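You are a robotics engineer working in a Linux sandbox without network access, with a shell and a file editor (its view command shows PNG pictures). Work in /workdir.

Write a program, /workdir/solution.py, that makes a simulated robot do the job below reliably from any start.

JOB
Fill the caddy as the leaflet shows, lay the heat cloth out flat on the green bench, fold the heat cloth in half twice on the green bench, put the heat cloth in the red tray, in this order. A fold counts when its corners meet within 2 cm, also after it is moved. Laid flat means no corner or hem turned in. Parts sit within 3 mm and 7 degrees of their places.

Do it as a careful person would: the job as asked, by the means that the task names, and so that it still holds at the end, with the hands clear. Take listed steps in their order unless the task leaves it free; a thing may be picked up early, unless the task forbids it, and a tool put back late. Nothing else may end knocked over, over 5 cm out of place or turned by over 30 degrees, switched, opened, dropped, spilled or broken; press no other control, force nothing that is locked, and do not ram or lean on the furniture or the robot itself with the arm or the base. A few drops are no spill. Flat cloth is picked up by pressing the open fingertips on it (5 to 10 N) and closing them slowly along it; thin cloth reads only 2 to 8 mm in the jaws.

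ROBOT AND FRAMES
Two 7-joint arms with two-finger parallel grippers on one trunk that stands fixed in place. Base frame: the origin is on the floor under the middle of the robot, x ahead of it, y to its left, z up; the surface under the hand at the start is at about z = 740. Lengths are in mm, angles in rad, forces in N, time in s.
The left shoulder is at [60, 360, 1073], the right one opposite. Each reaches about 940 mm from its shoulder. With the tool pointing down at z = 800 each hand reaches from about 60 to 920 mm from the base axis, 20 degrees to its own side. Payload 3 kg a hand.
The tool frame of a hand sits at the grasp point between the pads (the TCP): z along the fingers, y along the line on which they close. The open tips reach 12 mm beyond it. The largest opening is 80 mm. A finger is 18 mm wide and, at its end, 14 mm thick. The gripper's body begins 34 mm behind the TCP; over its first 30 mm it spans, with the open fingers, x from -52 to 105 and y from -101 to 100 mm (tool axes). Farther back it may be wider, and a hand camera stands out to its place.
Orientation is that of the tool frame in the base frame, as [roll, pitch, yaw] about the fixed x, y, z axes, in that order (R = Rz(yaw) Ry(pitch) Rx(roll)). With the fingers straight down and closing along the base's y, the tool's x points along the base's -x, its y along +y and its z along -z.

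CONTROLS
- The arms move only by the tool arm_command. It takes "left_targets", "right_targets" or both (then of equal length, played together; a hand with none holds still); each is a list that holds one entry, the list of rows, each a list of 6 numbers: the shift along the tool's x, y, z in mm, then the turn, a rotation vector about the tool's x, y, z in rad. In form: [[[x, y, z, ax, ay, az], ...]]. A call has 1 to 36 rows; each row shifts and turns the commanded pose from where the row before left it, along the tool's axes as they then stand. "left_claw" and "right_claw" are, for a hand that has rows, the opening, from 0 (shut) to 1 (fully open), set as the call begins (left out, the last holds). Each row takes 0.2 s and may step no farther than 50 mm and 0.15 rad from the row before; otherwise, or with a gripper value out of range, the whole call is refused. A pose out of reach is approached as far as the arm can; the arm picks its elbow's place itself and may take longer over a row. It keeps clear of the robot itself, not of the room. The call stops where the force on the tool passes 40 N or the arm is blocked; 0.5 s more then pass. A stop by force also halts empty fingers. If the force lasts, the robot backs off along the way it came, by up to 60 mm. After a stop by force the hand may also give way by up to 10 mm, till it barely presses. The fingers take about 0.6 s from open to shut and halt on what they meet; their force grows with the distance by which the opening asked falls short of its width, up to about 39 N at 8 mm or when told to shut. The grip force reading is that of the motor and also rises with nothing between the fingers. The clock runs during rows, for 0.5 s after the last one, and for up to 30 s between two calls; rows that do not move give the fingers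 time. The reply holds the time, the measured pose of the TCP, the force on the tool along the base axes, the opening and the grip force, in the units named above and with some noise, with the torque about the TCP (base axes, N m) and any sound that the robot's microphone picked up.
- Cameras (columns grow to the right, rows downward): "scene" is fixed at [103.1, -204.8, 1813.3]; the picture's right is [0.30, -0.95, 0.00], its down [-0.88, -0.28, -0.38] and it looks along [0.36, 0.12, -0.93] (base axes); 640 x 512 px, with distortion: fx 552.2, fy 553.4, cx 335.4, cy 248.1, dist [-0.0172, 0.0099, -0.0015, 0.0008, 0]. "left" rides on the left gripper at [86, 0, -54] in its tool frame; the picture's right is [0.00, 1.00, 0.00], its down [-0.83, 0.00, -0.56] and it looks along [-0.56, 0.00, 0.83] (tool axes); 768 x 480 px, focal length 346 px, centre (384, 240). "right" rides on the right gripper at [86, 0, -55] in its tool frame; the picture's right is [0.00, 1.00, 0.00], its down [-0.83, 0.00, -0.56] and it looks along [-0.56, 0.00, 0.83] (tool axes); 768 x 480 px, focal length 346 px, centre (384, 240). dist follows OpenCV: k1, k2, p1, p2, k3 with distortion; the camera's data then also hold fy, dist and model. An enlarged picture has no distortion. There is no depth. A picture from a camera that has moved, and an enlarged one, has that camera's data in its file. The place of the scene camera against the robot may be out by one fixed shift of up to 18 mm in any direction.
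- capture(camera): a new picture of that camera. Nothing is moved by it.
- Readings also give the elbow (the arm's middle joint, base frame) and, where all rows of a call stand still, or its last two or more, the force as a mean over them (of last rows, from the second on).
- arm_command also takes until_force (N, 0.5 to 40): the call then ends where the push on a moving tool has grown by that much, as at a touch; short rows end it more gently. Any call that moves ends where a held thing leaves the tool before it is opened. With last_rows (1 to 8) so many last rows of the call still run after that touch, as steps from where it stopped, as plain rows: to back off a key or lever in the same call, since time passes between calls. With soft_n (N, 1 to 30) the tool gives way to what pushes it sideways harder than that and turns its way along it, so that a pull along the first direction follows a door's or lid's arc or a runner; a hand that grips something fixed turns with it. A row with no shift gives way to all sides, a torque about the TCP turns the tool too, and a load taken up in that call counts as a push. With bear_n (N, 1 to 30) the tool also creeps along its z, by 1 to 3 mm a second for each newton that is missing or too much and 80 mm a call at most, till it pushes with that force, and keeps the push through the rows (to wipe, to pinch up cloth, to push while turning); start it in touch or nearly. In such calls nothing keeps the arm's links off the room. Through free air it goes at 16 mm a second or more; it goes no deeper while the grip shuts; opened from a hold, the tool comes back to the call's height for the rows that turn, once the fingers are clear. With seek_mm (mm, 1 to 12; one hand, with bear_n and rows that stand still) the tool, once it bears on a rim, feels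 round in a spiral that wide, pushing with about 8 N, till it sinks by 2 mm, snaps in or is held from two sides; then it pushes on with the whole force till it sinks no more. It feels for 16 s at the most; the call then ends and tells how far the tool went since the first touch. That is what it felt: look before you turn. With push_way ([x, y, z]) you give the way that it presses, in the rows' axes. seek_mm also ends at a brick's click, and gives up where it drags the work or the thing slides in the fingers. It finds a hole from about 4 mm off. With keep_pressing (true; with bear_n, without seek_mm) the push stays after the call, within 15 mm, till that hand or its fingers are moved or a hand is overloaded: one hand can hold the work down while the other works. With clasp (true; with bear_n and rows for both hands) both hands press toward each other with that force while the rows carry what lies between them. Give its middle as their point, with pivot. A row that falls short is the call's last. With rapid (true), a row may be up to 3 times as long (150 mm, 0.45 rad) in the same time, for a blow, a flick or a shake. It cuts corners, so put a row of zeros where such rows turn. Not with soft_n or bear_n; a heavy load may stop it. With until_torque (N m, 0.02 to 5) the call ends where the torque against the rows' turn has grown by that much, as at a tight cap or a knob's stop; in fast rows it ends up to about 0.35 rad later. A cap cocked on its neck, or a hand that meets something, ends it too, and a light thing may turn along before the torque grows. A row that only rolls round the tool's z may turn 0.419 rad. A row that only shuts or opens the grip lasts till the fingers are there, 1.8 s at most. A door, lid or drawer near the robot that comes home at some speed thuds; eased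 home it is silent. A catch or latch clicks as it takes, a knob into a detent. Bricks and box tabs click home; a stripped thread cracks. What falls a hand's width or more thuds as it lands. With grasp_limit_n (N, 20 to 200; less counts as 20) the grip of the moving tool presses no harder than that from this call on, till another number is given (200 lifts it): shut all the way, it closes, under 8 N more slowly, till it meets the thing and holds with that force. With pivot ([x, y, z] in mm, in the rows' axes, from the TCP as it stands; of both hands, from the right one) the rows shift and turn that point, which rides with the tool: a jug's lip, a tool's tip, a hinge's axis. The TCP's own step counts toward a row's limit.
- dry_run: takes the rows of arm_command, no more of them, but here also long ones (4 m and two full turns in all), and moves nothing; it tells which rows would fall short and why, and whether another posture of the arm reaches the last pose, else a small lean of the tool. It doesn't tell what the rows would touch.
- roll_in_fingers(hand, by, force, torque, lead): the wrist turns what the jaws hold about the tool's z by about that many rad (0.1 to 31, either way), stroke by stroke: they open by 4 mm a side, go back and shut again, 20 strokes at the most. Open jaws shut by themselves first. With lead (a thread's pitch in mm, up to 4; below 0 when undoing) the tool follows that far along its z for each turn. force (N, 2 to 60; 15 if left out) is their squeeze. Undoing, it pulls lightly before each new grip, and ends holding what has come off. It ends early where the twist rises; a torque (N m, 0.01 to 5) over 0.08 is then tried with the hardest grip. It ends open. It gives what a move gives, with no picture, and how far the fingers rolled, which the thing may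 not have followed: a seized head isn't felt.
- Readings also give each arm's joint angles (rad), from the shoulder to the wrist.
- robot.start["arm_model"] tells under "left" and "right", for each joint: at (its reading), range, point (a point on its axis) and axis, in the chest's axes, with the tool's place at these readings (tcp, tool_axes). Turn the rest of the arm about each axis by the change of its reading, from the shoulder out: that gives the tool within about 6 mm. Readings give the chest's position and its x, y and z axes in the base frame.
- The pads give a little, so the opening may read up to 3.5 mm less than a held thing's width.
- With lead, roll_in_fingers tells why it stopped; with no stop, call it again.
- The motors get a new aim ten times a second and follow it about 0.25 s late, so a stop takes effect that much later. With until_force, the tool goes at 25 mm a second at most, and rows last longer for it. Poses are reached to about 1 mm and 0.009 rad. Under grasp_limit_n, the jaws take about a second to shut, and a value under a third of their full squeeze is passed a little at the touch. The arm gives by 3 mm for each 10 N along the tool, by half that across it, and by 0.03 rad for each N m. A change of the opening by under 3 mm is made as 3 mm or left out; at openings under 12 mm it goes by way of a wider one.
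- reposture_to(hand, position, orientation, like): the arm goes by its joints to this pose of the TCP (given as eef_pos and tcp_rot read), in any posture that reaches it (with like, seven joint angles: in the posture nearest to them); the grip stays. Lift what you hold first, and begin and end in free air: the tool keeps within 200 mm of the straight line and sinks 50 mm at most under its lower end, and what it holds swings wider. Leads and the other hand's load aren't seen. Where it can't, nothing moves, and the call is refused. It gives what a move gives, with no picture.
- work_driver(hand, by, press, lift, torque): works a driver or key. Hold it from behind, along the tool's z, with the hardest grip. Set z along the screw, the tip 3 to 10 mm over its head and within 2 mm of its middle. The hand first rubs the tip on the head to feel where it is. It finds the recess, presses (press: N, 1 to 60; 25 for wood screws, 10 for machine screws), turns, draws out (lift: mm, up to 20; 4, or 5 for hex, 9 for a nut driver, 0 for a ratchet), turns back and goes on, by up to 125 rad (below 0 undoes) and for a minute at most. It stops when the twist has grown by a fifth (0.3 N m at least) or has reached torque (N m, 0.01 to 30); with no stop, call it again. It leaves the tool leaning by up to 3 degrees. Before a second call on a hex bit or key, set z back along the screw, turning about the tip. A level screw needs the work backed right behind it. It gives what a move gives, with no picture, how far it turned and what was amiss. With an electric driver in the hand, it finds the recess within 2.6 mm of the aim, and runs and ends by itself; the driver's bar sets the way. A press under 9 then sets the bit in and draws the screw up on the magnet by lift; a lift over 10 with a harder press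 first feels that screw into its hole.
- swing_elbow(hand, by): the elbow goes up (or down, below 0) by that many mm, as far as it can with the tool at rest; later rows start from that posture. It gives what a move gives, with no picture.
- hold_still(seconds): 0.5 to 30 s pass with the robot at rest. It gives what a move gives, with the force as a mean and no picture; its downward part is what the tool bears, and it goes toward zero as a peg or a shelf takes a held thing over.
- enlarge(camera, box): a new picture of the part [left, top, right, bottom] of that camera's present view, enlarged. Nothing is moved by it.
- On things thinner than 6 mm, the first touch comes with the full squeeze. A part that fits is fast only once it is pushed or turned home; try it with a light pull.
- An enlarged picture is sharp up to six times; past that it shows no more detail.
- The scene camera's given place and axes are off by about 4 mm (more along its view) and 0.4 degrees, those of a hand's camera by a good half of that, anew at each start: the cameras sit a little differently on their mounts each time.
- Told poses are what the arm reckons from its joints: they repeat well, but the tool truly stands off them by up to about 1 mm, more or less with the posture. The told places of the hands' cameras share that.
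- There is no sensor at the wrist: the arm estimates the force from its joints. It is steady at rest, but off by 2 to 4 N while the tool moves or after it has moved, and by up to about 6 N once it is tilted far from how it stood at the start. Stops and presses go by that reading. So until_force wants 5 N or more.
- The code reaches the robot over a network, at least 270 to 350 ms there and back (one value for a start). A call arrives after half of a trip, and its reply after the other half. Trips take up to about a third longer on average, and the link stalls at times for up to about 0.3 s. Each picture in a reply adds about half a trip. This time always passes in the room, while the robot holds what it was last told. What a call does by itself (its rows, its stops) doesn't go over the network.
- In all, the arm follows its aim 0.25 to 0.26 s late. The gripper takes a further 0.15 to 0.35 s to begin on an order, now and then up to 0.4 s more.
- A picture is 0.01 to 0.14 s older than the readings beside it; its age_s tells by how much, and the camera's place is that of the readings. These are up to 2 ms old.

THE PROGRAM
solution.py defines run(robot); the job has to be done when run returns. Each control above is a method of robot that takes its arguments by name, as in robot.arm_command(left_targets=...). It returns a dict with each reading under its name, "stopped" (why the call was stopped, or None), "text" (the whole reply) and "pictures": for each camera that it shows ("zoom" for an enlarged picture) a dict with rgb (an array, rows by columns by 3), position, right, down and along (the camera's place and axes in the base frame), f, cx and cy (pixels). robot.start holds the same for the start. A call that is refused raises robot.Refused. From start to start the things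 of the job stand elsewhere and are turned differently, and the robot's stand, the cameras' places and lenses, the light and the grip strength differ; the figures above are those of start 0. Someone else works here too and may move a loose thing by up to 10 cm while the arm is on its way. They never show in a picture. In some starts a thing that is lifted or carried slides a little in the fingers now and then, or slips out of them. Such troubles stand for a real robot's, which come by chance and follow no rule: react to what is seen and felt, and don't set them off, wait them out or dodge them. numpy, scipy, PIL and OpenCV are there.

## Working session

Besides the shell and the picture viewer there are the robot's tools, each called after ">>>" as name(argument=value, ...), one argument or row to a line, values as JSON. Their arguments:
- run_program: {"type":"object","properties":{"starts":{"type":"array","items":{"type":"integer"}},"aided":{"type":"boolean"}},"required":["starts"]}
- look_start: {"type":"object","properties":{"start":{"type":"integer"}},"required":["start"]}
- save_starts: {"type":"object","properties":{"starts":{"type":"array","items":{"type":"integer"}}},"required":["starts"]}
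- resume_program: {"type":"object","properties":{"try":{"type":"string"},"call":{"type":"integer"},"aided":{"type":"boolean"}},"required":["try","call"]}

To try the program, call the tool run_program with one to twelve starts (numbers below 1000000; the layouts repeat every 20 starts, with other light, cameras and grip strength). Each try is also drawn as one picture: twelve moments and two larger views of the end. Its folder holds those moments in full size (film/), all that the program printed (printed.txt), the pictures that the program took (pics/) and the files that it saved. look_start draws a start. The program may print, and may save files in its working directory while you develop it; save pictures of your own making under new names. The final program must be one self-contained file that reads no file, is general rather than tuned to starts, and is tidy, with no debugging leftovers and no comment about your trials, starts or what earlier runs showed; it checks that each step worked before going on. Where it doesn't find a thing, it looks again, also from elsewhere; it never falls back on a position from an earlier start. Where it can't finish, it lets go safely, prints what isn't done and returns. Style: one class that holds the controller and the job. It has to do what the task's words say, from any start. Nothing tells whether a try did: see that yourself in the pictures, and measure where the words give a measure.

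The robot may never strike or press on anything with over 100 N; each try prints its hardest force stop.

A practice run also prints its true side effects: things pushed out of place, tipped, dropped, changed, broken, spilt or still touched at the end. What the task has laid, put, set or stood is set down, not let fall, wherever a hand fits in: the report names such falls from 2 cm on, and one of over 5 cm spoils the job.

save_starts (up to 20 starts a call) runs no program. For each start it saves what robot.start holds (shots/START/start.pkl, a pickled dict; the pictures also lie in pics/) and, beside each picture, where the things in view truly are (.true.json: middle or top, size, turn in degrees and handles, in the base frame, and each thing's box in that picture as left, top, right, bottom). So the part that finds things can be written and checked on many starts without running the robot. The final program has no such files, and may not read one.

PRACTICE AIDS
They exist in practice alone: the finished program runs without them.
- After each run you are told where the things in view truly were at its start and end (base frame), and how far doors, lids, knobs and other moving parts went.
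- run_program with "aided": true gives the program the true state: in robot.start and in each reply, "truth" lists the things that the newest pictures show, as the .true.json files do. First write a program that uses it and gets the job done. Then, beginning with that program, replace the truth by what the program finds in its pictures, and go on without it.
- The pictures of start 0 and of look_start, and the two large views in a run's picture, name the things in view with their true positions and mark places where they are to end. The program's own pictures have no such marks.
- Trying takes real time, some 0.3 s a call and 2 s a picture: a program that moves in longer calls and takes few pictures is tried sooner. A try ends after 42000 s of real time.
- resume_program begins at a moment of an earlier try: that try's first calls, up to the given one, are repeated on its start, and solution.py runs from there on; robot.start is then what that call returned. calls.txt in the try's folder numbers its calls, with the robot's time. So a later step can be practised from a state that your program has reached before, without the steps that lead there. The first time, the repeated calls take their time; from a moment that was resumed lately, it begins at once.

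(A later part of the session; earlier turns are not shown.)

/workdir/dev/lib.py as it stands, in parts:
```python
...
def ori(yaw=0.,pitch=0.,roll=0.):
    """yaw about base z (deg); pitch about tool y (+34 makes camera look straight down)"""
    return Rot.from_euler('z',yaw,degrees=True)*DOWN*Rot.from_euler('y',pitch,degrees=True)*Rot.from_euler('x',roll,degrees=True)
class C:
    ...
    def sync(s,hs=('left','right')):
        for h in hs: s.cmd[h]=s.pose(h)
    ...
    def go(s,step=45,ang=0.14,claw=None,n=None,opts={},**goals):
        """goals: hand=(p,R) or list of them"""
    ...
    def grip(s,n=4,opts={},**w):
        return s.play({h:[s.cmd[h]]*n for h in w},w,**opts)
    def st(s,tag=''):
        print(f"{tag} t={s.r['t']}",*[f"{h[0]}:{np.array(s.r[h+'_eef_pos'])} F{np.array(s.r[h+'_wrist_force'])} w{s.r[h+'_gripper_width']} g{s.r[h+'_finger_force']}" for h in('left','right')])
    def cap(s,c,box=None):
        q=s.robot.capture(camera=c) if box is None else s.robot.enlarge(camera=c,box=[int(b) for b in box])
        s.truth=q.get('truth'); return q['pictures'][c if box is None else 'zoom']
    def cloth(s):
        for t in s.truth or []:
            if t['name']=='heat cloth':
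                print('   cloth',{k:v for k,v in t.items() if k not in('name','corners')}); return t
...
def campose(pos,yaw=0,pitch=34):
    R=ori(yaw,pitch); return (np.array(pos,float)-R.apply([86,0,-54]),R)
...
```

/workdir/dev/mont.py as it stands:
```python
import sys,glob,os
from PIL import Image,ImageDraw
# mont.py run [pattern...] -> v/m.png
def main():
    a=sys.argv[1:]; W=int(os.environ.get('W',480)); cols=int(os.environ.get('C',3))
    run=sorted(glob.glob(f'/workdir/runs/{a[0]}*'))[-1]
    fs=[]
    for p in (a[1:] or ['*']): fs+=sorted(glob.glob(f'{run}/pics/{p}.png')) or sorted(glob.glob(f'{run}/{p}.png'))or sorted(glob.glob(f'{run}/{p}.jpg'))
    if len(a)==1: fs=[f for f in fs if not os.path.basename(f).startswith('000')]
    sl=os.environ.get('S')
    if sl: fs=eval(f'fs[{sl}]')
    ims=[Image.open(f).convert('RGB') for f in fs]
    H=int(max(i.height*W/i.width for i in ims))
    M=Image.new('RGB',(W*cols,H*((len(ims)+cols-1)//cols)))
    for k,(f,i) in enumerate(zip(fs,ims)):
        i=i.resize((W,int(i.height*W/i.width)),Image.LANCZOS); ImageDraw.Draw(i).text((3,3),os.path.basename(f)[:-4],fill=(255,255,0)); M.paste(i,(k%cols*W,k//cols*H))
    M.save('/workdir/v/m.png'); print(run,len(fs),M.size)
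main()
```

View /workdir/v/m.png

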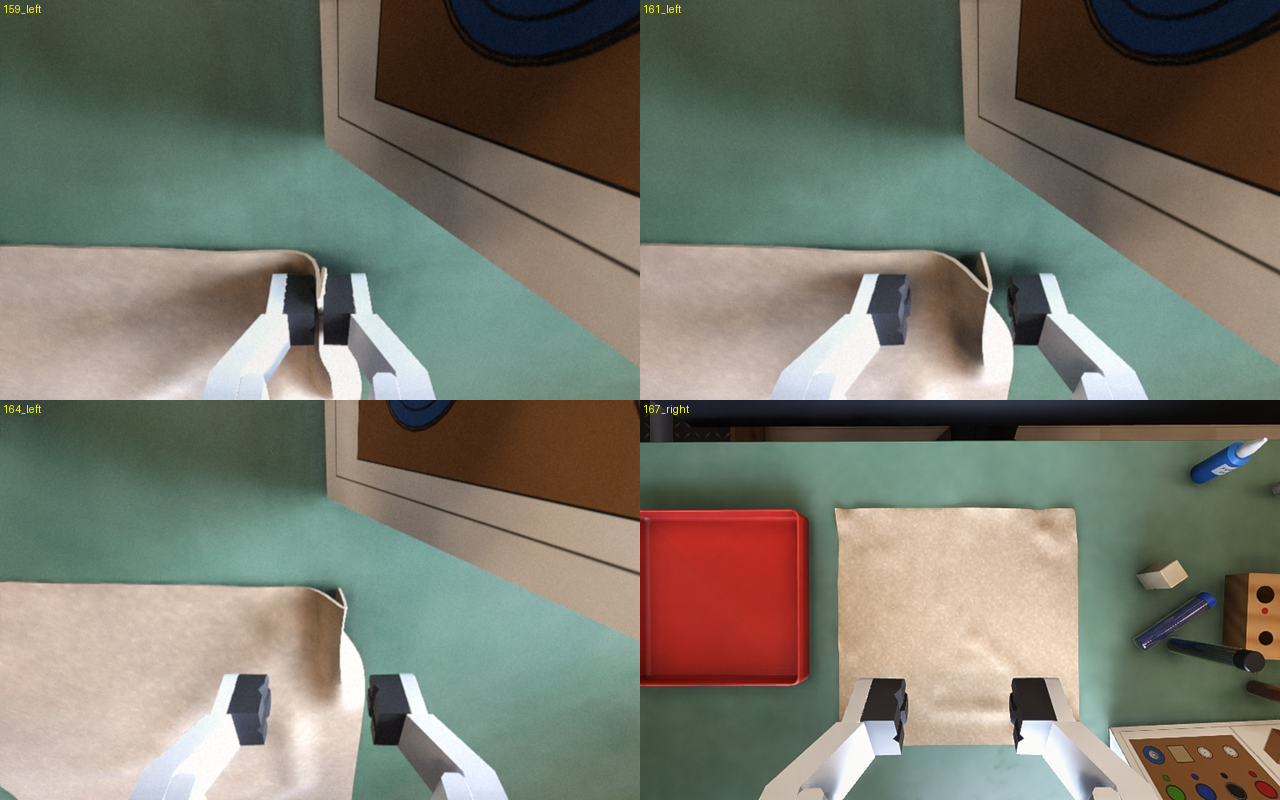

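```bash
cd /workdir
cat > solution.py <<'EOF'
import sys; sys.path.insert(0,'/workdir/dev')
from lib import *
def run(robot):
    c=C(robot); t0=time.time()
    def both(pts,step,**k):
        c.go(left=[([x,86,z],None) for x,z in pts],right=[([x,-209,z],None) for x,z in pts],step=step,**k)
    c.go(left=[([450,200,1050],ori(-45)),([481,86,950],ori(-90))],right=([481,-209,950],ori(90)),claw=dict(left=40,right=40))
    both([(481,800)],45); both([(481,757)],20); c.st()
    c.grip(left=40,right=40,n=3,opts=dict(bear_n=7)); c.st('bear')
    c.grip(left=0,right=0,n=1,opts=dict(bear_n=7)); c.st('shut')
    c.cap('right'); c.cloth()
    both([(481,800),(481,950)],25); c.sync(); c.st(); c.cap('right'); c.cloth()
    both([(600,950)],25); c.grip(left=0,n=1); both([(600,925)],20); c.cap('right'); c.cloth()
    both([(400,762)],35); both([(380,758)],10); c.st(); c.cap('right'); c.cloth()
    c.grip(left=30,right=30,n=1)
    both([(380,800),(400,950)],40)
    c.go(left=([400,450,1100],ori()),right=campose([520,-60,1150]))
    c.cap('right'); t=c.cloth()
    print(time.time()-t0)
EOF
```

```text
(no output)
```

>>> resume_program(
  try="017_start10",
  call=123,
  aided=true,
)

```text
start 10: the program ran to its end; ended at 281 s after 19 calls; force stops 0; side effects: none; picture: runs/018_start10/film.png
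truly, at the start (base frame, mm): wooden caddy middle [469.0, 394.0, 757.0], turned 88.0 degrees; green stringer tube middle [564.0, 405.0, 797.0], turned -91.0 degrees; red stringer tube middle [566.0, 348.0, 797.0], turned -87.0 degrees; blue stringer tube middle [515.0, 185.0, 797.0], turned -56.0 degrees; black stringer tube middle [507.0, 238.0, 797.0], turned -64.0 degrees; short candle middle [290.0, 386.0, 779.0], turned -112.0 degrees; short candle middle [366.0, 433.0, 779.0], turned -116.0 degrees; candle block middle [412.0, 204.0, 765.0], turned -146.0 degrees; glue bottle middle [269.0, 276.0, 784.0], turned 101.0 degrees; heat cloth middle [508.0, -64.0, 759.0], its own corners [[496.0, -2.0, 741.0], [446.0, -122.0, 747.0], [509.0, -206.0, 741.0], [565.0, 8.0, 741.0]], 30% lying open; green bench top [570.0, -7.0, 740.0], turned 90.0 degrees; kit tray top [440.0, -385.0, 744.0], turned -90.0 degrees; leaflet middle [708.0, 362.0, 873.0], turned -87.0 degrees; red tray middle [440.0, -385.0, 755.0], turned -90.0 degrees
truly, at the end (base frame, mm): wooden caddy middle [469.0, 394.0, 757.0], turned 88.0 degrees; green stringer tube middle [564.0, 405.0, 797.0], turned -91.0 degrees; red stringer tube middle [566.0, 348.0, 797.0], turned -87.0 degrees; blue stringer tube middle [475.0, 232.0, 751.0], turned -145.0 degrees; black stringer tube middle [507.0, 238.0, 797.0], turned -64.0 degrees; short candle middle [290.0, 386.0, 779.0], turned -112.0 degrees; short candle middle [366.0, 433.0, 779.0], turned -116.0 degrees; candle block middle [412.0, 204.0, 765.0], turned -146.0 degrees; glue bottle middle [269.0, 276.0, 784.0], turned 101.0 degrees; heat cloth middle [450.0, -59.0, 743.0], its own corners [[524.0, -229.0, 741.0], [524.0, 103.0, 741.0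], [529.0, 112.0, 741.0], [530.0, -219.0, 742.0]], 51% lying open; green bench top [570.0, -7.0, 740.0], turned 90.0 degrees; kit tray top [440.0, -385.0, 744.0], turned -90.0 degrees; leaflet middle [708.0, 362.0, 873.0], turned -87.0 degrees
 t=257.1 l:[479.4  86.7 755.9] F[-1.   0.7 -0.2] w39.8 g0.0 r:[ 481.2 -208.8  757.3] F[-0.5  0.2  0.1] w39.4 g0.1
bear t=258.6 l:[479.9  86.5 754.1] F[-2.7  0.8  7.9] w39.8 g0.0 r:[ 481.5 -208.7  753.9] F[-2.2  0.5  7.7] w39.4 g0.7
shut t=260.3 l:[479.9  86.5 754.2] F[-0.7 -1.2  6. ] w2.0 g25.0 r:[ 482.  -208.6  754. ] F[-0.9  0.6  7.2] w2.4 g24.3
   cloth {'centre': [483.0, -62.0, 742.0], 'top_z': 757.0, 'own_corners': [[335.0, -235.0, 745.0], [335.0, 100.0, 742.0], [631.0, 110.0, 741.0], [630.0, -222.0, 741.0]], 'lies_open': 0.9}
 t=263.4 l:[482.1  86.1 946.8] F[ 0.5  0.7 -0.1] w2.0 g24.9 r:[ 480.2 -210.2  946.8] F[0.2 0.5 0.5] w2.4 g25.1
   cloth {'centre': [481.0, -63.0, 860.0], 'top_z': 949.0, 'own_corners': [[462.0, -231.0, 785.0], [462.0, 97.0, 786.0], [473.0, 107.0, 783.0], [476.0, -222.0, 790.0]], 'lies_open': 0.09}
   cloth {'centre': [600.0, -63.0, 838.0], 'top_z': 927.0, 'own_corners': [[577.0, -230.0, 764.0], [582.0, 97.0, 764.0], [594.0, 107.0, 761.0], [592.0, -222.0, 769.0]], 'lies_open': 0.1}
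 t=272.9 l:[379.4  86.6 758.7] F[1.  1.3 1.1] w2.0 g25.1 r:[ 380.1 -208.3  758.4] F[0.5 1.1 1.5] w2.4 g25.2
   cloth {'centre': [450.0, -60.0, 743.0], 'top_z': 761.0, 'own_corners': [[524.0, -231.0, 741.0], [524.0, 102.0, 741.0], [529.0, 111.0, 741.0], [530.0, -221.0, 742.0]], 'lies_open': 0.5}
   cloth {'centre': [450.0, -59.0, 743.0], 'top_z': 757.0, 'own_corners': [[524.0, -229.0, 741.0], [524.0, 103.0, 741.0], [529.0, 112.0, 741.0], [530.0, -219.0, 742.0]], 'lies_open': 0.51}
64.28725075721741
```

```bash
cd /workdir; W=520 C=3 S=-5: python3 dev/mont.py 018; tail -20 runs/018*/calls.txt | tr '\n' ';'
```

```text
/workdir/runs/018_start10 5 (1560, 650)
123 247.7 s capture;124 253.2 s arm_command;125 254.8 s arm_command;126 257.1 s arm_command;127 258.6 s arm_command;128 260.3 s arm_command;129 260.7 s capture;130 263.4 s arm_command;131 263.8 s capture;132 265.9 s arm_command;133 267.0 s arm_command;134 268.4 s arm_command;135 268.8 s capture;136 271.4 s arm_command;137 272.9 s arm_command;138 273.2 s capture;139 274.9 s arm_command;140 277.0 s arm_command;141 280.5 s arm_command;142 281.1 s capture;
```

View /workdir/v/m.png

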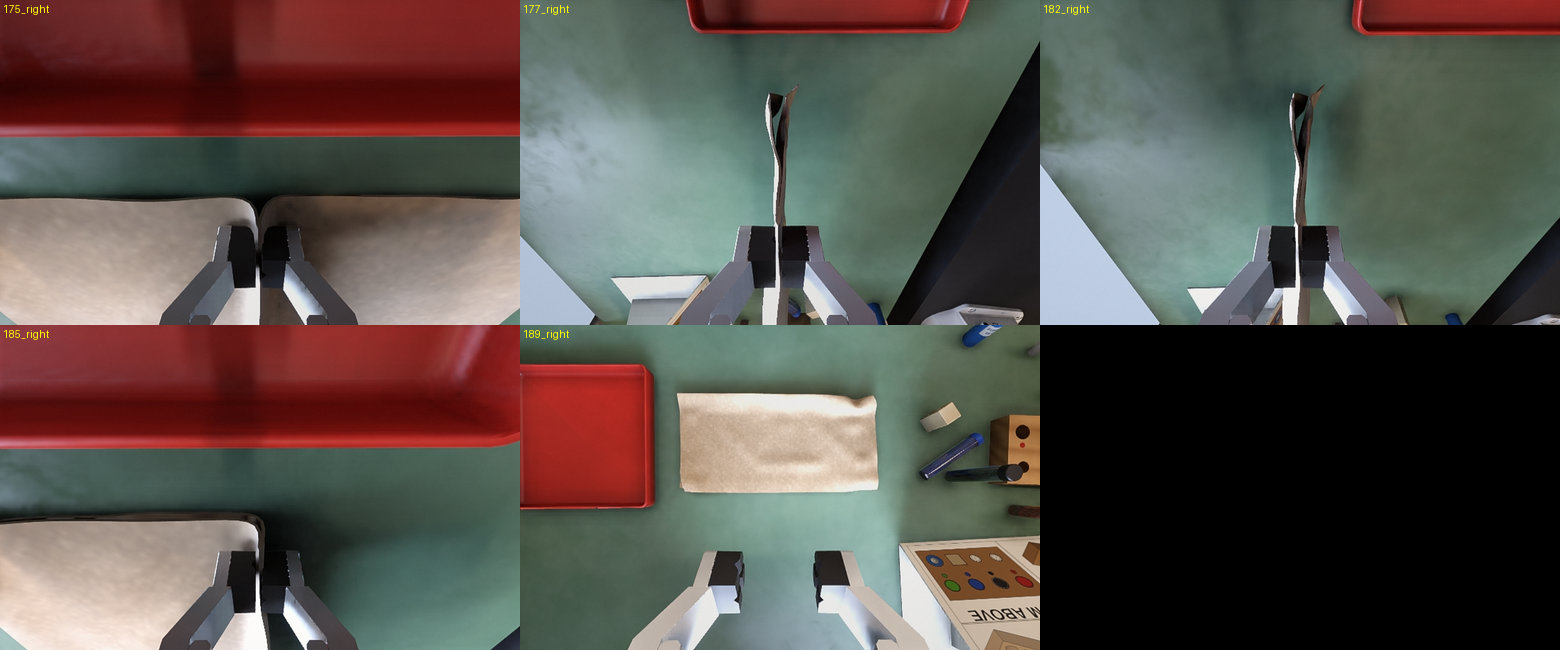

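```bash
cd /workdir
cat > solution.py <<'EOF'
import sys; sys.path.insert(0,'/workdir/dev')
from lib import *
def run(robot):
    c=C(robot); t0=time.time()
    c.go(right=([455,-59,800],ori(0)),claw=dict(right=56))
    c.go(right=([455,-59,759],None),step=20)
    c.grip(right=56,n=3,opts=dict(bear_n=7)); c.st('bear')
    c.grip(right=0,n=1,opts=dict(bear_n=7)); c.st('shut')
    c.cap('right'); c.cloth()
    c.go(right=[([455,-59,800],None),([455,-59,950],None)],step=25); c.sync(); c.st(); c.cap('right'); c.cloth()
    c.go(right=([455,60,950],None),step=25); c.grip(right=0,n=1); c.go(right=([455,60,925],None))
    c.go(right=([455,-140,764],None),step=35); c.go(right=([455,-160,760],None),step=10); c.st(); c.cap('right'); c.cloth()
    c.grip(right=30,n=1)
    c.go(right=[([455,-160,850],None),campose([520,-60,1050])])
    c.cap('right'); t=c.cloth()
    print(time.time()-t0)
EOF
```

```text
(no output)
```

>>> resume_program(
  try="018_start10",
  call=142,
  aided=true,
)

```text
start 10: the program ran to its end; ended at 307 s after 16 calls; force stops 0; side effects: none; picture: runs/019_start10/film.png
truly, at the start (base frame, mm): wooden caddy middle [469.0, 394.0, 757.0], turned 88.0 degrees; green stringer tube middle [564.0, 405.0, 797.0], turned -91.0 degrees; red stringer tube middle [566.0, 348.0, 797.0], turned -87.0 degrees; blue stringer tube middle [515.0, 185.0, 797.0], turned -56.0 degrees; black stringer tube middle [507.0, 238.0, 797.0], turned -64.0 degrees; short candle middle [290.0, 386.0, 779.0], turned -112.0 degrees; short candle middle [366.0, 433.0, 779.0], turned -116.0 degrees; candle block middle [412.0, 204.0, 765.0], turned -146.0 degrees; glue bottle middle [269.0, 276.0, 784.0], turned 101.0 degrees; heat cloth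 middle [508.0, -64.0, 759.0], its own corners [[496.0, -2.0, 741.0], [446.0, -122.0, 747.0], [509.0, -206.0, 741.0], [565.0, 8.0, 741.0]], 30% lying open; green bench top [570.0, -7.0, 740.0], turned 90.0 degrees; kit tray top [440.0, -385.0, 744.0], turned -90.0 degrees; leaflet middle [708.0, 362.0, 873.0], turned -87.0 degrees; red tray middle [440.0, -385.0, 755.0], turned -90.0 degrees
truly, at the end (base frame, mm): wooden caddy middle [469.0, 394.0, 757.0], turned 88.0 degrees; green stringer tube middle [564.0, 405.0, 797.0], turned -91.0 degrees; red stringer tube middle [566.0, 348.0, 797.0], turned -87.0 degrees; blue stringer tube middle [475.0, 232.0, 751.0], turned -145.0 degrees; black stringer tube middle [507.0, 238.0, 797.0], turned -64.0 degrees; short candle middle [290.0, 386.0, 779.0], turned -112.0 degrees; short candle middle [366.0, 433.0, 779.0], turned -116.0 degrees; candle block middle [412.0, 204.0, 765.0], turned -146.0 degrees; glue bottle middle [269.0, 276.0, 784.0], turned 101.0 degrees; heat cloth middle [442.0, -59.0, 753.0], its own corners [[394.0, -102.0, 741.0], [395.0, 67.0, 742.0], [521.0, -5.0, 744.0], [499.0, -52.0, 754.0]], 29% lying open; green bench top [570.0, -7.0, 740.0], turned 90.0 degrees; kit tray top [440.0, -385.0, 744.0], turned -90.0 degrees; red tray middle [440.0, -385.0, 755.0], turned -90.0 degrees; leaflet middle [708.0, 362.0, 873.0], turned -87.0 degrees
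bear t=286.6 l:[ 400.8  449.3 1101.8] F[0. 1. 0.] w30.3 g0.2 r:[455.3 -60.  754.5] F[-1.4 -0.7  3.6] w55.4 g0.8
shut t=290.5 l:[ 400.7  449.4 1101.8] F[ 0.   0.9 -0.1] w30.3 g0.0 r:[456.  -59.9 754.4] F[-2.3 -0.8  8.1] w2.0 g25.2
   cloth {'centre': [452.0, -60.0, 744.0], 'top_z': 775.0, 'own_corners': [[524.0, -221.0, 741.0], [523.0, 96.0, 743.0], [531.0, 90.0, 741.0], [529.0, -202.0, 742.0]], 'lies_open': 0.47}
 t=293.6 l:[ 401.   449.4 1101.3] F[-0.2  1.1 -0.1] w30.3 g0.1 r:[453.6 -59.2 947.7] F[ 0.6 -0.6 -0.8] w2.0 g24.7
   cloth {'centre': [441.0, -60.0, 823.0], 'top_z': 950.0, 'own_corners': [[380.0, -153.0, 741.0], [407.0, 38.0, 743.0], [519.0, -37.0, 779.0], [511.0, -72.0, 786.0]], 'lies_open': 0.19}
 t=302.3 l:[ 400.9  449.4 1101.4] F[ 0.1  0.5 -0.4] w30.3 g0.1 r:[ 455.6 -160.4  759.6] F[0.2 0.5 1.2] w2.0 g25.5
   cloth {'centre': [442.0, -60.0, 753.0], 'top_z': 796.0, 'own_corners': [[394.0, -102.0, 741.0], [395.0, 67.0, 743.0], [521.0, -5.0, 744.0], [499.0, -52.0, 753.0]], 'lies_open': 0.28}
   cloth {'centre': [442.0, -59.0, 753.0], 'top_z': 795.0, 'own_corners': [[394.0, -102.0, 741.0], [395.0, 67.0, 742.0], [521.0, -5.0, 744.0], [499.0, -52.0, 754.0]], 'lies_open': 0.29}
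57.01251196861267
```

```bash
cd /workdir; W=560 C=2 S=-4: python3 dev/mont.py 019; tail -1 runs/019*/calls.txt | tr '\n' ';'
```

```text
/workdir/runs/019_start10 4 (1120, 700)
158 307.1 s capture;
```

View /workdir/v/m.png

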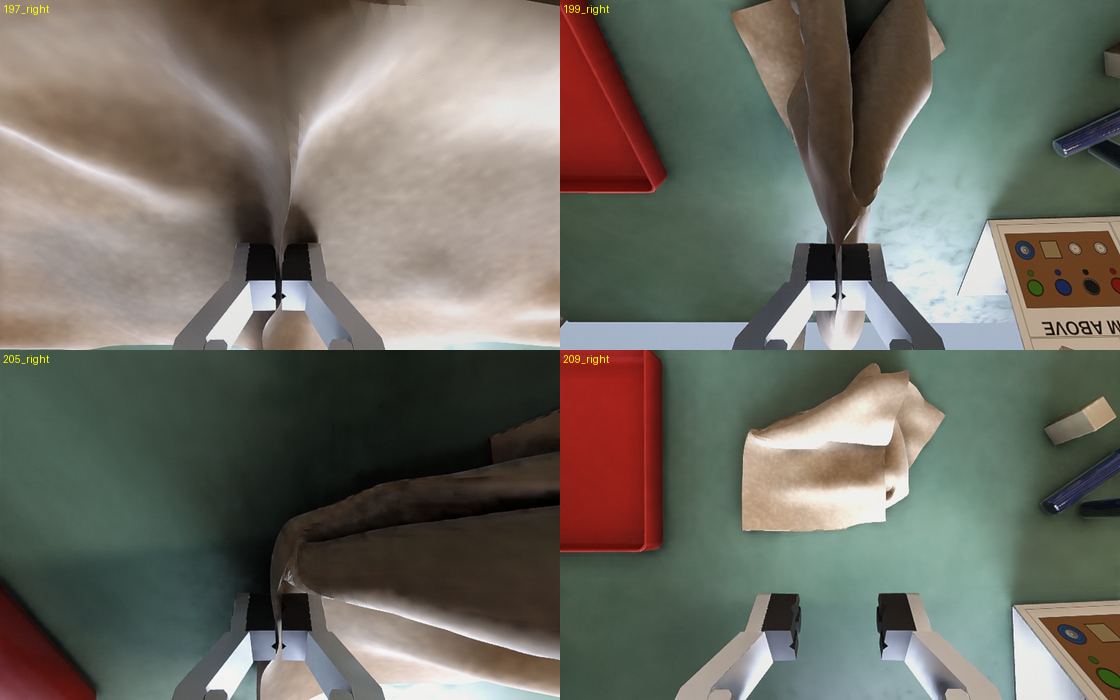

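```bash
cd /workdir; cat > solution.py <<'EOF'
import sys; sys.path.insert(0,'/workdir/dev')
from lib import *
def run(robot):
    c=C(robot); t0=time.time()
    c.go(right=([515,-150,850],ori(0)))
    for y,F,w in ((-150,15,50),(-60,25,50),(20,3,60)):
        c.go(right=([515,y,800],ori(0)),claw=dict(right=w))
        c.go(right=([515,y,757],None),step=20)
        c.grip(right=w,n=4,opts=dict(bear_n=F)); c.st('bear')
        c.grip(right=0,n=1,opts=dict(bear_n=F)); c.st('shut')
        c.cap('right'); c.cloth()
        c.grip(right=w,n=1,opts=dict(bear_n=F)); c.st('open')
        c.go(right=([515,y,800],None)); c.sync(); c.cap('right'); c.cloth()
    print(time.time()-t0)
EOF
```

```text
(no output)
```

>>> resume_program(
  try="018_start10",
  call=142,
  aided=true,
)

```text
start 10: the program ran to its end; ended at 318 s after 25 calls; force stops 0; side effects: none; picture: runs/020_start10/film.png
truly, at the start (base frame, mm): wooden caddy middle [469.0, 394.0, 757.0], turned 88.0 degrees; green stringer tube middle [564.0, 405.0, 797.0], turned -91.0 degrees; red stringer tube middle [566.0, 348.0, 797.0], turned -87.0 degrees; blue stringer tube middle [515.0, 185.0, 797.0], turned -56.0 degrees; black stringer tube middle [507.0, 238.0, 797.0], turned -64.0 degrees; short candle middle [290.0, 386.0, 779.0], turned -112.0 degrees; short candle middle [366.0, 433.0, 779.0], turned -116.0 degrees; candle block middle [412.0, 204.0, 765.0], turned -146.0 degrees; glue bottle middle [269.0, 276.0, 784.0], turned 101.0 degrees; heat cloth middle [508.0, -64.0, 759.0], its own corners [[496.0, -2.0, 741.0], [446.0, -122.0, 747.0], [509.0, -206.0, 741.0], [565.0, 8.0, 741.0]], 30% lying open; green bench top [570.0, -7.0, 740.0], turned 90.0 degrees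; kit tray top [440.0, -385.0, 744.0], turned -90.0 degrees; leaflet middle [708.0, 362.0, 873.0], turned -87.0 degrees; red tray middle [440.0, -385.0, 755.0], turned -90.0 degrees
truly, at the end (base frame, mm): wooden caddy middle [469.0, 394.0, 757.0], turned 88.0 degrees; green stringer tube middle [564.0, 405.0, 797.0], turned -91.0 degrees; red stringer tube middle [566.0, 348.0, 797.0], turned -87.0 degrees; blue stringer tube middle [475.0, 232.0, 751.0], turned -145.0 degrees; black stringer tube middle [507.0, 238.0, 797.0], turned -64.0 degrees; short candle middle [290.0, 386.0, 779.0], turned -112.0 degrees; short candle middle [366.0, 433.0, 779.0], turned -116.0 degrees; candle block middle [412.0, 204.0, 765.0], turned -146.0 degrees; glue bottle middle [269.0, 276.0, 784.0], turned 101.0 degrees; heat cloth middle [460.0, -58.0, 744.0], its own corners [[536.0, -216.0, 741.0], [535.0, 101.0, 743.0], [555.0, 91.0, 741.0], [538.0, -212.0, 741.0]], 50% lying open; green bench top [570.0, -7.0, 740.0], turned 90.0 degrees; kit tray top [440.0, -385.0, 744.0], turned -90.0 degrees; leaflet middle [708.0, 362.0, 873.0], turned -87.0 degrees; red tray middle [440.0, -385.0, 755.0], turned -90.0 degrees
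bear t=287.9 l:[ 400.3  449.4 1101.8] F[-0.3  1.  -0.5] w30.3 g0.0 r:[ 516.  -151.2  754.8] F[-3.4 -0.4 14.4] w49.6 g0.3
shut t=290.6 l:[ 400.3  449.4 1101.9] F[-1.   0.7 -0.4] w30.3 g0.1 r:[ 516.7 -152.4  754.6] F[-0.8 -2.9 14.7] w2.7 g24.6
   cloth {'centre': [455.0, -64.0, 743.0], 'top_z': 758.0, 'own_corners': [[526.0, -222.0, 741.0], [529.0, 96.0, 743.0], [548.0, 90.0, 741.0], [532.0, -199.0, 742.0]], 'lies_open': 0.5}
open t=293.0 l:[ 400.3  449.5 1101.8] F[-1.4  0.1 -0.4] w30.3 g0.1 r:[ 516.7 -151.   754.9] F[ 0.1  0.4 14. ] w48.3 g0.1
   cloth {'centre': [454.0, -63.0, 743.0], 'top_z': 759.0, 'own_corners': [[526.0, -227.0, 741.0], [528.0, 96.0, 743.0], [548.0, 90.0, 741.0], [531.0, -217.0, 741.0]], 'lies_open': 0.5}
bear t=299.6 l:[ 400.   449.4 1102. ] F[-0.1  0.5  1.2] w30.3 g0.1 r:[515.9 -59.4 754.8] F[-6.7 -2.4 24.5] w50.3 g0.1
shut t=302.3 l:[ 400.1  449.4 1101.9] F[0.3 1.3 0.3] w30.3 g0.1 r:[517.5 -59.2 754.8] F[-0.5 -1.2 25.9] w8.5 g20.9
   cloth {'centre': [463.0, -63.0, 744.0], 'top_z': 761.0, 'own_corners': [[540.0, -210.0, 741.0], [545.0, 78.0, 743.0], [563.0, 67.0, 741.0], [543.0, -203.0, 741.0]], 'lies_open': 0.47}
open t=304.9 l:[ 400.2  449.5 1101.9] F[0.4 1.5 0. ] w30.3 g0.1 r:[517.1 -57.9 754.7] F[ 1.2  1.2 22.7] w47.9 g0.1
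   short [(array([513.8, -61.9, 789.6]), array([515., -60., 800.]))]
   cloth {'centre': [457.0, -62.0, 743.0], 'top_z': 757.0, 'own_corners': [[527.0, -228.0, 741.0], [533.0, 99.0, 743.0], [553.0, 91.0, 741.0], [531.0, -222.0, 741.0]], 'lies_open': 0.51}
bear t=311.8 l:[ 400.6  449.1 1101.8] F[-0.3  0.3 -0.3] w30.3 g0.0 r:[514.5  20.  754.9] F[-0.7 -1.2  3.3] w59.5 g0.0
shut t=314.0 l:[ 400.6  449.1 1101.8] F[-0.4  0.3 -0.4] w30.3 g0.1 r:[514.8  20.  754.9] F[-0.6 -1.   3.3] w12.6 g22.9
   cloth {'centre': [462.0, -56.0, 744.0], 'top_z': 762.0, 'own_corners': [[537.0, -214.0, 741.0], [537.0, 78.0, 744.0], [555.0, 66.0, 741.0], [540.0, -209.0, 741.0]], 'lies_open': 0.48}
open t=316.3 l:[ 400.7  449.1 1101.8] F[-0.3  0.3 -0.4] w30.3 g0.2 r:[514.9  20.2 754.9] F[-0.4 -0.6  2.9] w60.2 g0.1
   cloth {'centre': [460.0, -58.0, 744.0], 'top_z': 761.0, 'own_corners': [[536.0, -216.0, 741.0], [535.0, 101.0, 743.0], [555.0, 91.0, 741.0], [538.0, -212.0, 741.0]], 'lies_open': 0.5}
78.82854509353638
```

```bash
cd /workdir; W=400 C=4 S=-6: python3 dev/mont.py 020
```

```text
/workdir/runs/020_start10 6 (1600, 500)
```

View /workdir/v/m.png

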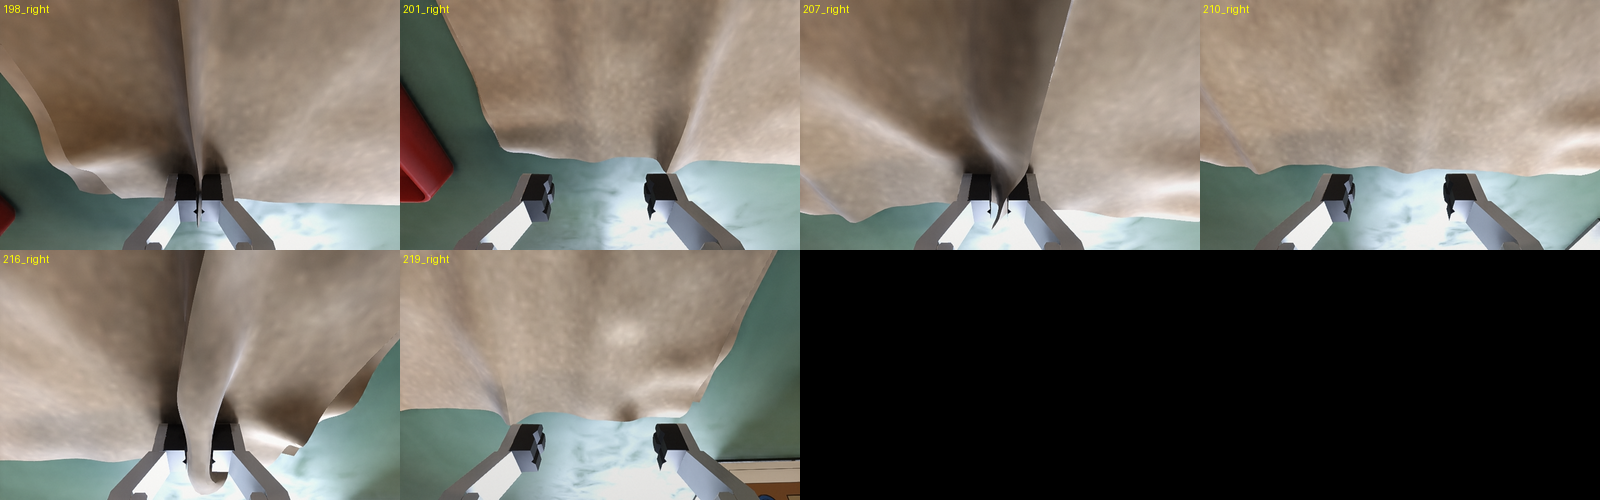

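```bash
cd /workdir
cat > solution.py <<'EOF'
import sys; sys.path.insert(0,'/workdir/dev')
from lib import *
def run(robot):
    c=C(robot); t0=time.time()
    xn,xf=388,513
    def both(pts,step,**k):
        c.go(left=[([xf,y,z],None) for y,z in pts],right=[([xn,y,z],None) for y,z in pts],step=step,**k)
    w=56
    c.go(right=([xn-30,-59,900],ori(0,12)),left=[([550,200,1050],ori(-90)),([xf+30,-59,950],ori(-180,12))],claw=dict(right=w,left=w))
    both([(-59,800)],40); both([(-59,758)],20); c.st(); c.cap('scene')
    c.grip(right=w,n=3,opts=dict(bear_n=10)); c.st('bear')
    c.grip(right=0,n=1,opts=dict(bear_n=10)); c.st('shut'); c.cap('right'); c.cloth()
    c.grip(left=w,n=3,opts=dict(bear_n=10)); c.st('bear')
    c.grip(left=0,n=1,opts=dict(bear_n=10)); c.st('shut'); c.cap('left'); c.cloth()
    for h in c.cmd: c.cmd[h]=(c.cmd[h][0]-[0,0,3],c.cmd[h][1])
    both([(-59,800),(-59,950)],25); c.sync(); c.st(); c.cap('left'); c.cloth()
    both([(50,950)],25); c.grip(left=0,n=1); both([(50,925)],20)
    both([(-150,764)],35); both([(-170,760)],10); c.st(); c.cap('left'); c.cloth()
    c.grip(left=30,right=30,n=1)
    both([(-170,800),(-150,950)],40)
    c.go(left=[([500,200,1100],ori(-90)),([400,450,1100],ori())]); c.go(right=campose([500,-90,1050]))
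    c.cap('right'); t=c.cloth()
    print(time.time()-t0)
EOF
```

```text
(no output)
```

>>> resume_program(
  try="018_start10",
  call=142,
  aided=true,
)

```text
start 10: the program ran to its end; ended at 318 s after 23 calls; force stops 0; side effects: none; picture: runs/021_start10/film.png
truly, at the start (base frame, mm): wooden caddy middle [469.0, 394.0, 757.0], turned 88.0 degrees; green stringer tube middle [564.0, 405.0, 797.0], turned -91.0 degrees; red stringer tube middle [566.0, 348.0, 797.0], turned -87.0 degrees; blue stringer tube middle [515.0, 185.0, 797.0], turned -56.0 degrees; black stringer tube middle [507.0, 238.0, 797.0], turned -64.0 degrees; short candle middle [290.0, 386.0, 779.0], turned -112.0 degrees; short candle middle [366.0, 433.0, 779.0], turned -116.0 degrees; candle block middle [412.0, 204.0, 765.0], turned -146.0 degrees; glue bottle middle [269.0, 276.0, 784.0], turned 101.0 degrees; heat cloth middle [508.0, -64.0, 759.0], its own corners [[496.0, -2.0, 741.0], [446.0, -122.0, 747.0], [509.0, -206.0, 741.0], [565.0, 8.0, 741.0]], 30% lying open; green bench top [570.0, -7.0, 740.0], turned 90.0 degrees; kit tray top [440.0, -385.0, 744.0], turned -90.0 degrees; leaflet middle [708.0, 362.0, 873.0], turned -87.0 degrees; red tray middle [440.0, -385.0, 755.0], turned -90.0 degrees
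truly, at the end (base frame, mm): wooden caddy middle [469.0, 394.0, 757.0], turned 88.0 degrees; green stringer tube middle [564.0, 405.0, 797.0], turned -91.0 degrees; red stringer tube middle [566.0, 348.0, 797.0], turned -87.0 degrees; blue stringer tube middle [475.0, 232.0, 751.0], turned -145.0 degrees; black stringer tube middle [507.0, 238.0, 797.0], turned -64.0 degrees; short candle middle [290.0, 386.0, 779.0], turned -112.0 degrees; short candle middle [366.0, 433.0, 779.0], turned -116.0 degrees; candle block middle [412.0, 204.0, 765.0], turned -146.0 degrees; glue bottle middle [269.0, 276.0, 784.0], turned 101.0 degrees; heat cloth middle [450.0, -59.0, 743.0], its own corners [[524.0, -229.0, 741.0], [524.0, 103.0, 741.0], [529.0, 112.0, 741.0], [530.0, -219.0, 742.0]], 51% lying open; green bench top [570.0, -7.0, 740.0], turned 90.0 degrees; kit tray top [440.0, -385.0, 744.0], turned -90.0 degrees; red tray middle [440.0, -385.0, 755.0], turned -90.0 degrees; leaflet middle [708.0, 362.0, 873.0], turned -87.0 degrees
0.6  0.4] w0.0 g19.4
shut t=298.5 l:[545.8   2.9 955.2] F[0.6 0.6 0. ] w0.0 g19.2 r:[364.6 -60.1 860.9] F[-0.3 -0.6  0.4] w0.0 g20.0
   cloth {'centre': [450.0, -59.0, 743.0], 'top_z': 757.0, 'own_corners': [[524.0, -229.0, 741.0], [524.0, 103.0, 741.0], [529.0, 112.0, 741.0], [530.0, -219.0, 742.0]], 'lies_open': 0.51}
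   >> ['left hand out of reach, approached as far as the arm can: row 1 (row 1: the arm would meet the other arm; short by 16.0 mm and 0.0 rad)']
   short [(array([545. ,   0.2, 949.1]), array([513., -59., 950.])), (array([368.2, -60.1, 852. ]), array([388., -59., 950.]))]
 t=300.2 l:[545.    0.2 949.1] F[ 0.   1.7 -0.7] w0.0 g19.3 r:[368.2 -60.1 852. ] F[-0.3 -0.5  0.5] w0.0 g19.4
   cloth {'centre': [450.0, -59.0, 743.0], 'top_z': 757.0, 'own_corners': [[524.0, -229.0, 741.0], [524.0, 103.0, 741.0], [529.0, 112.0, 741.0], [530.0, -219.0, 742.0]], 'lies_open': 0.51}
   >> ['stopped in row 3 (left hand): the arm was blocked (arm near the other arm); the commanded pose is now the measured one']
   >> ['stopped in row 2 (left hand): the arm was blocked (arm near the other arm); the commanded pose is now the measured one']
   >> ['left hand out of reach, approached as far as the arm can: row 1 (row 1: the arm would meet the other arm; short by 20.0 mm and 0.0 rad)']
   short [(array([538.7,  -2.1, 937.6]), array([ 513., -150.,  764.])), (array([373.4, -58.3, 853.3]), array([ 388., -150.,  764.]))]
   >> ['left hand out of reach, approached as far as the arm can: row 1 (row 1: the arm would meet the other arm; short by 4.0 mm and 0.0 rad)']
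   short [(array([538.1,  -6. , 933.5]), array([ 513., -170.,  760.])), (array([373.9, -62.7, 849.7]), array([ 388., -170.,  760.]))]
 t=307.6 l:[538.1  -6.  933.5] F[-0.1  1.3 -1.3] w0.0 g19.4 r:[373.9 -62.7 849.7] F[-0.3  0.4  0.2] w0.0 g18.9
   cloth {'centre': [450.0, -59.0, 743.0], 'top_z': 757.0, 'own_corners': [[524.0, -229.0, 741.0], [524.0, 103.0, 741.0], [529.0, 112.0, 741.0], [530.0, -219.0, 742.0]], 'lies_open': 0.51}
   >> ['left hand out of reach, approached as far as the arm can: row 1 (row 1: the arm would meet the other arm; short by 34.0 mm and 0.0 rad)']
   short [(array([537.7,  -6.7, 932.7]), array([ 513., -150.,  950.])), (array([375.8, -80.4, 841.6]), array([ 388., -150.,  950.]))]
   cloth {'centre': [450.0, -59.0, 743.0], 'top_z': 757.0, 'own_corners': [[524.0, -229.0, 741.0], [524.0, 103.0, 741.0], [529.0, 112.0, 741.0], [530.0, -219.0, 742.0]], 'lies_open': 0.51}
25.24803113937378
```

```bash
cd /workdir; W=500 C=3 S=-6: python3 dev/mont.py 021; tail -1 runs/021*/calls.txt
```

```text
/workdir/runs/021_start10 6 (1500, 800)
165 318.1 s capture
```

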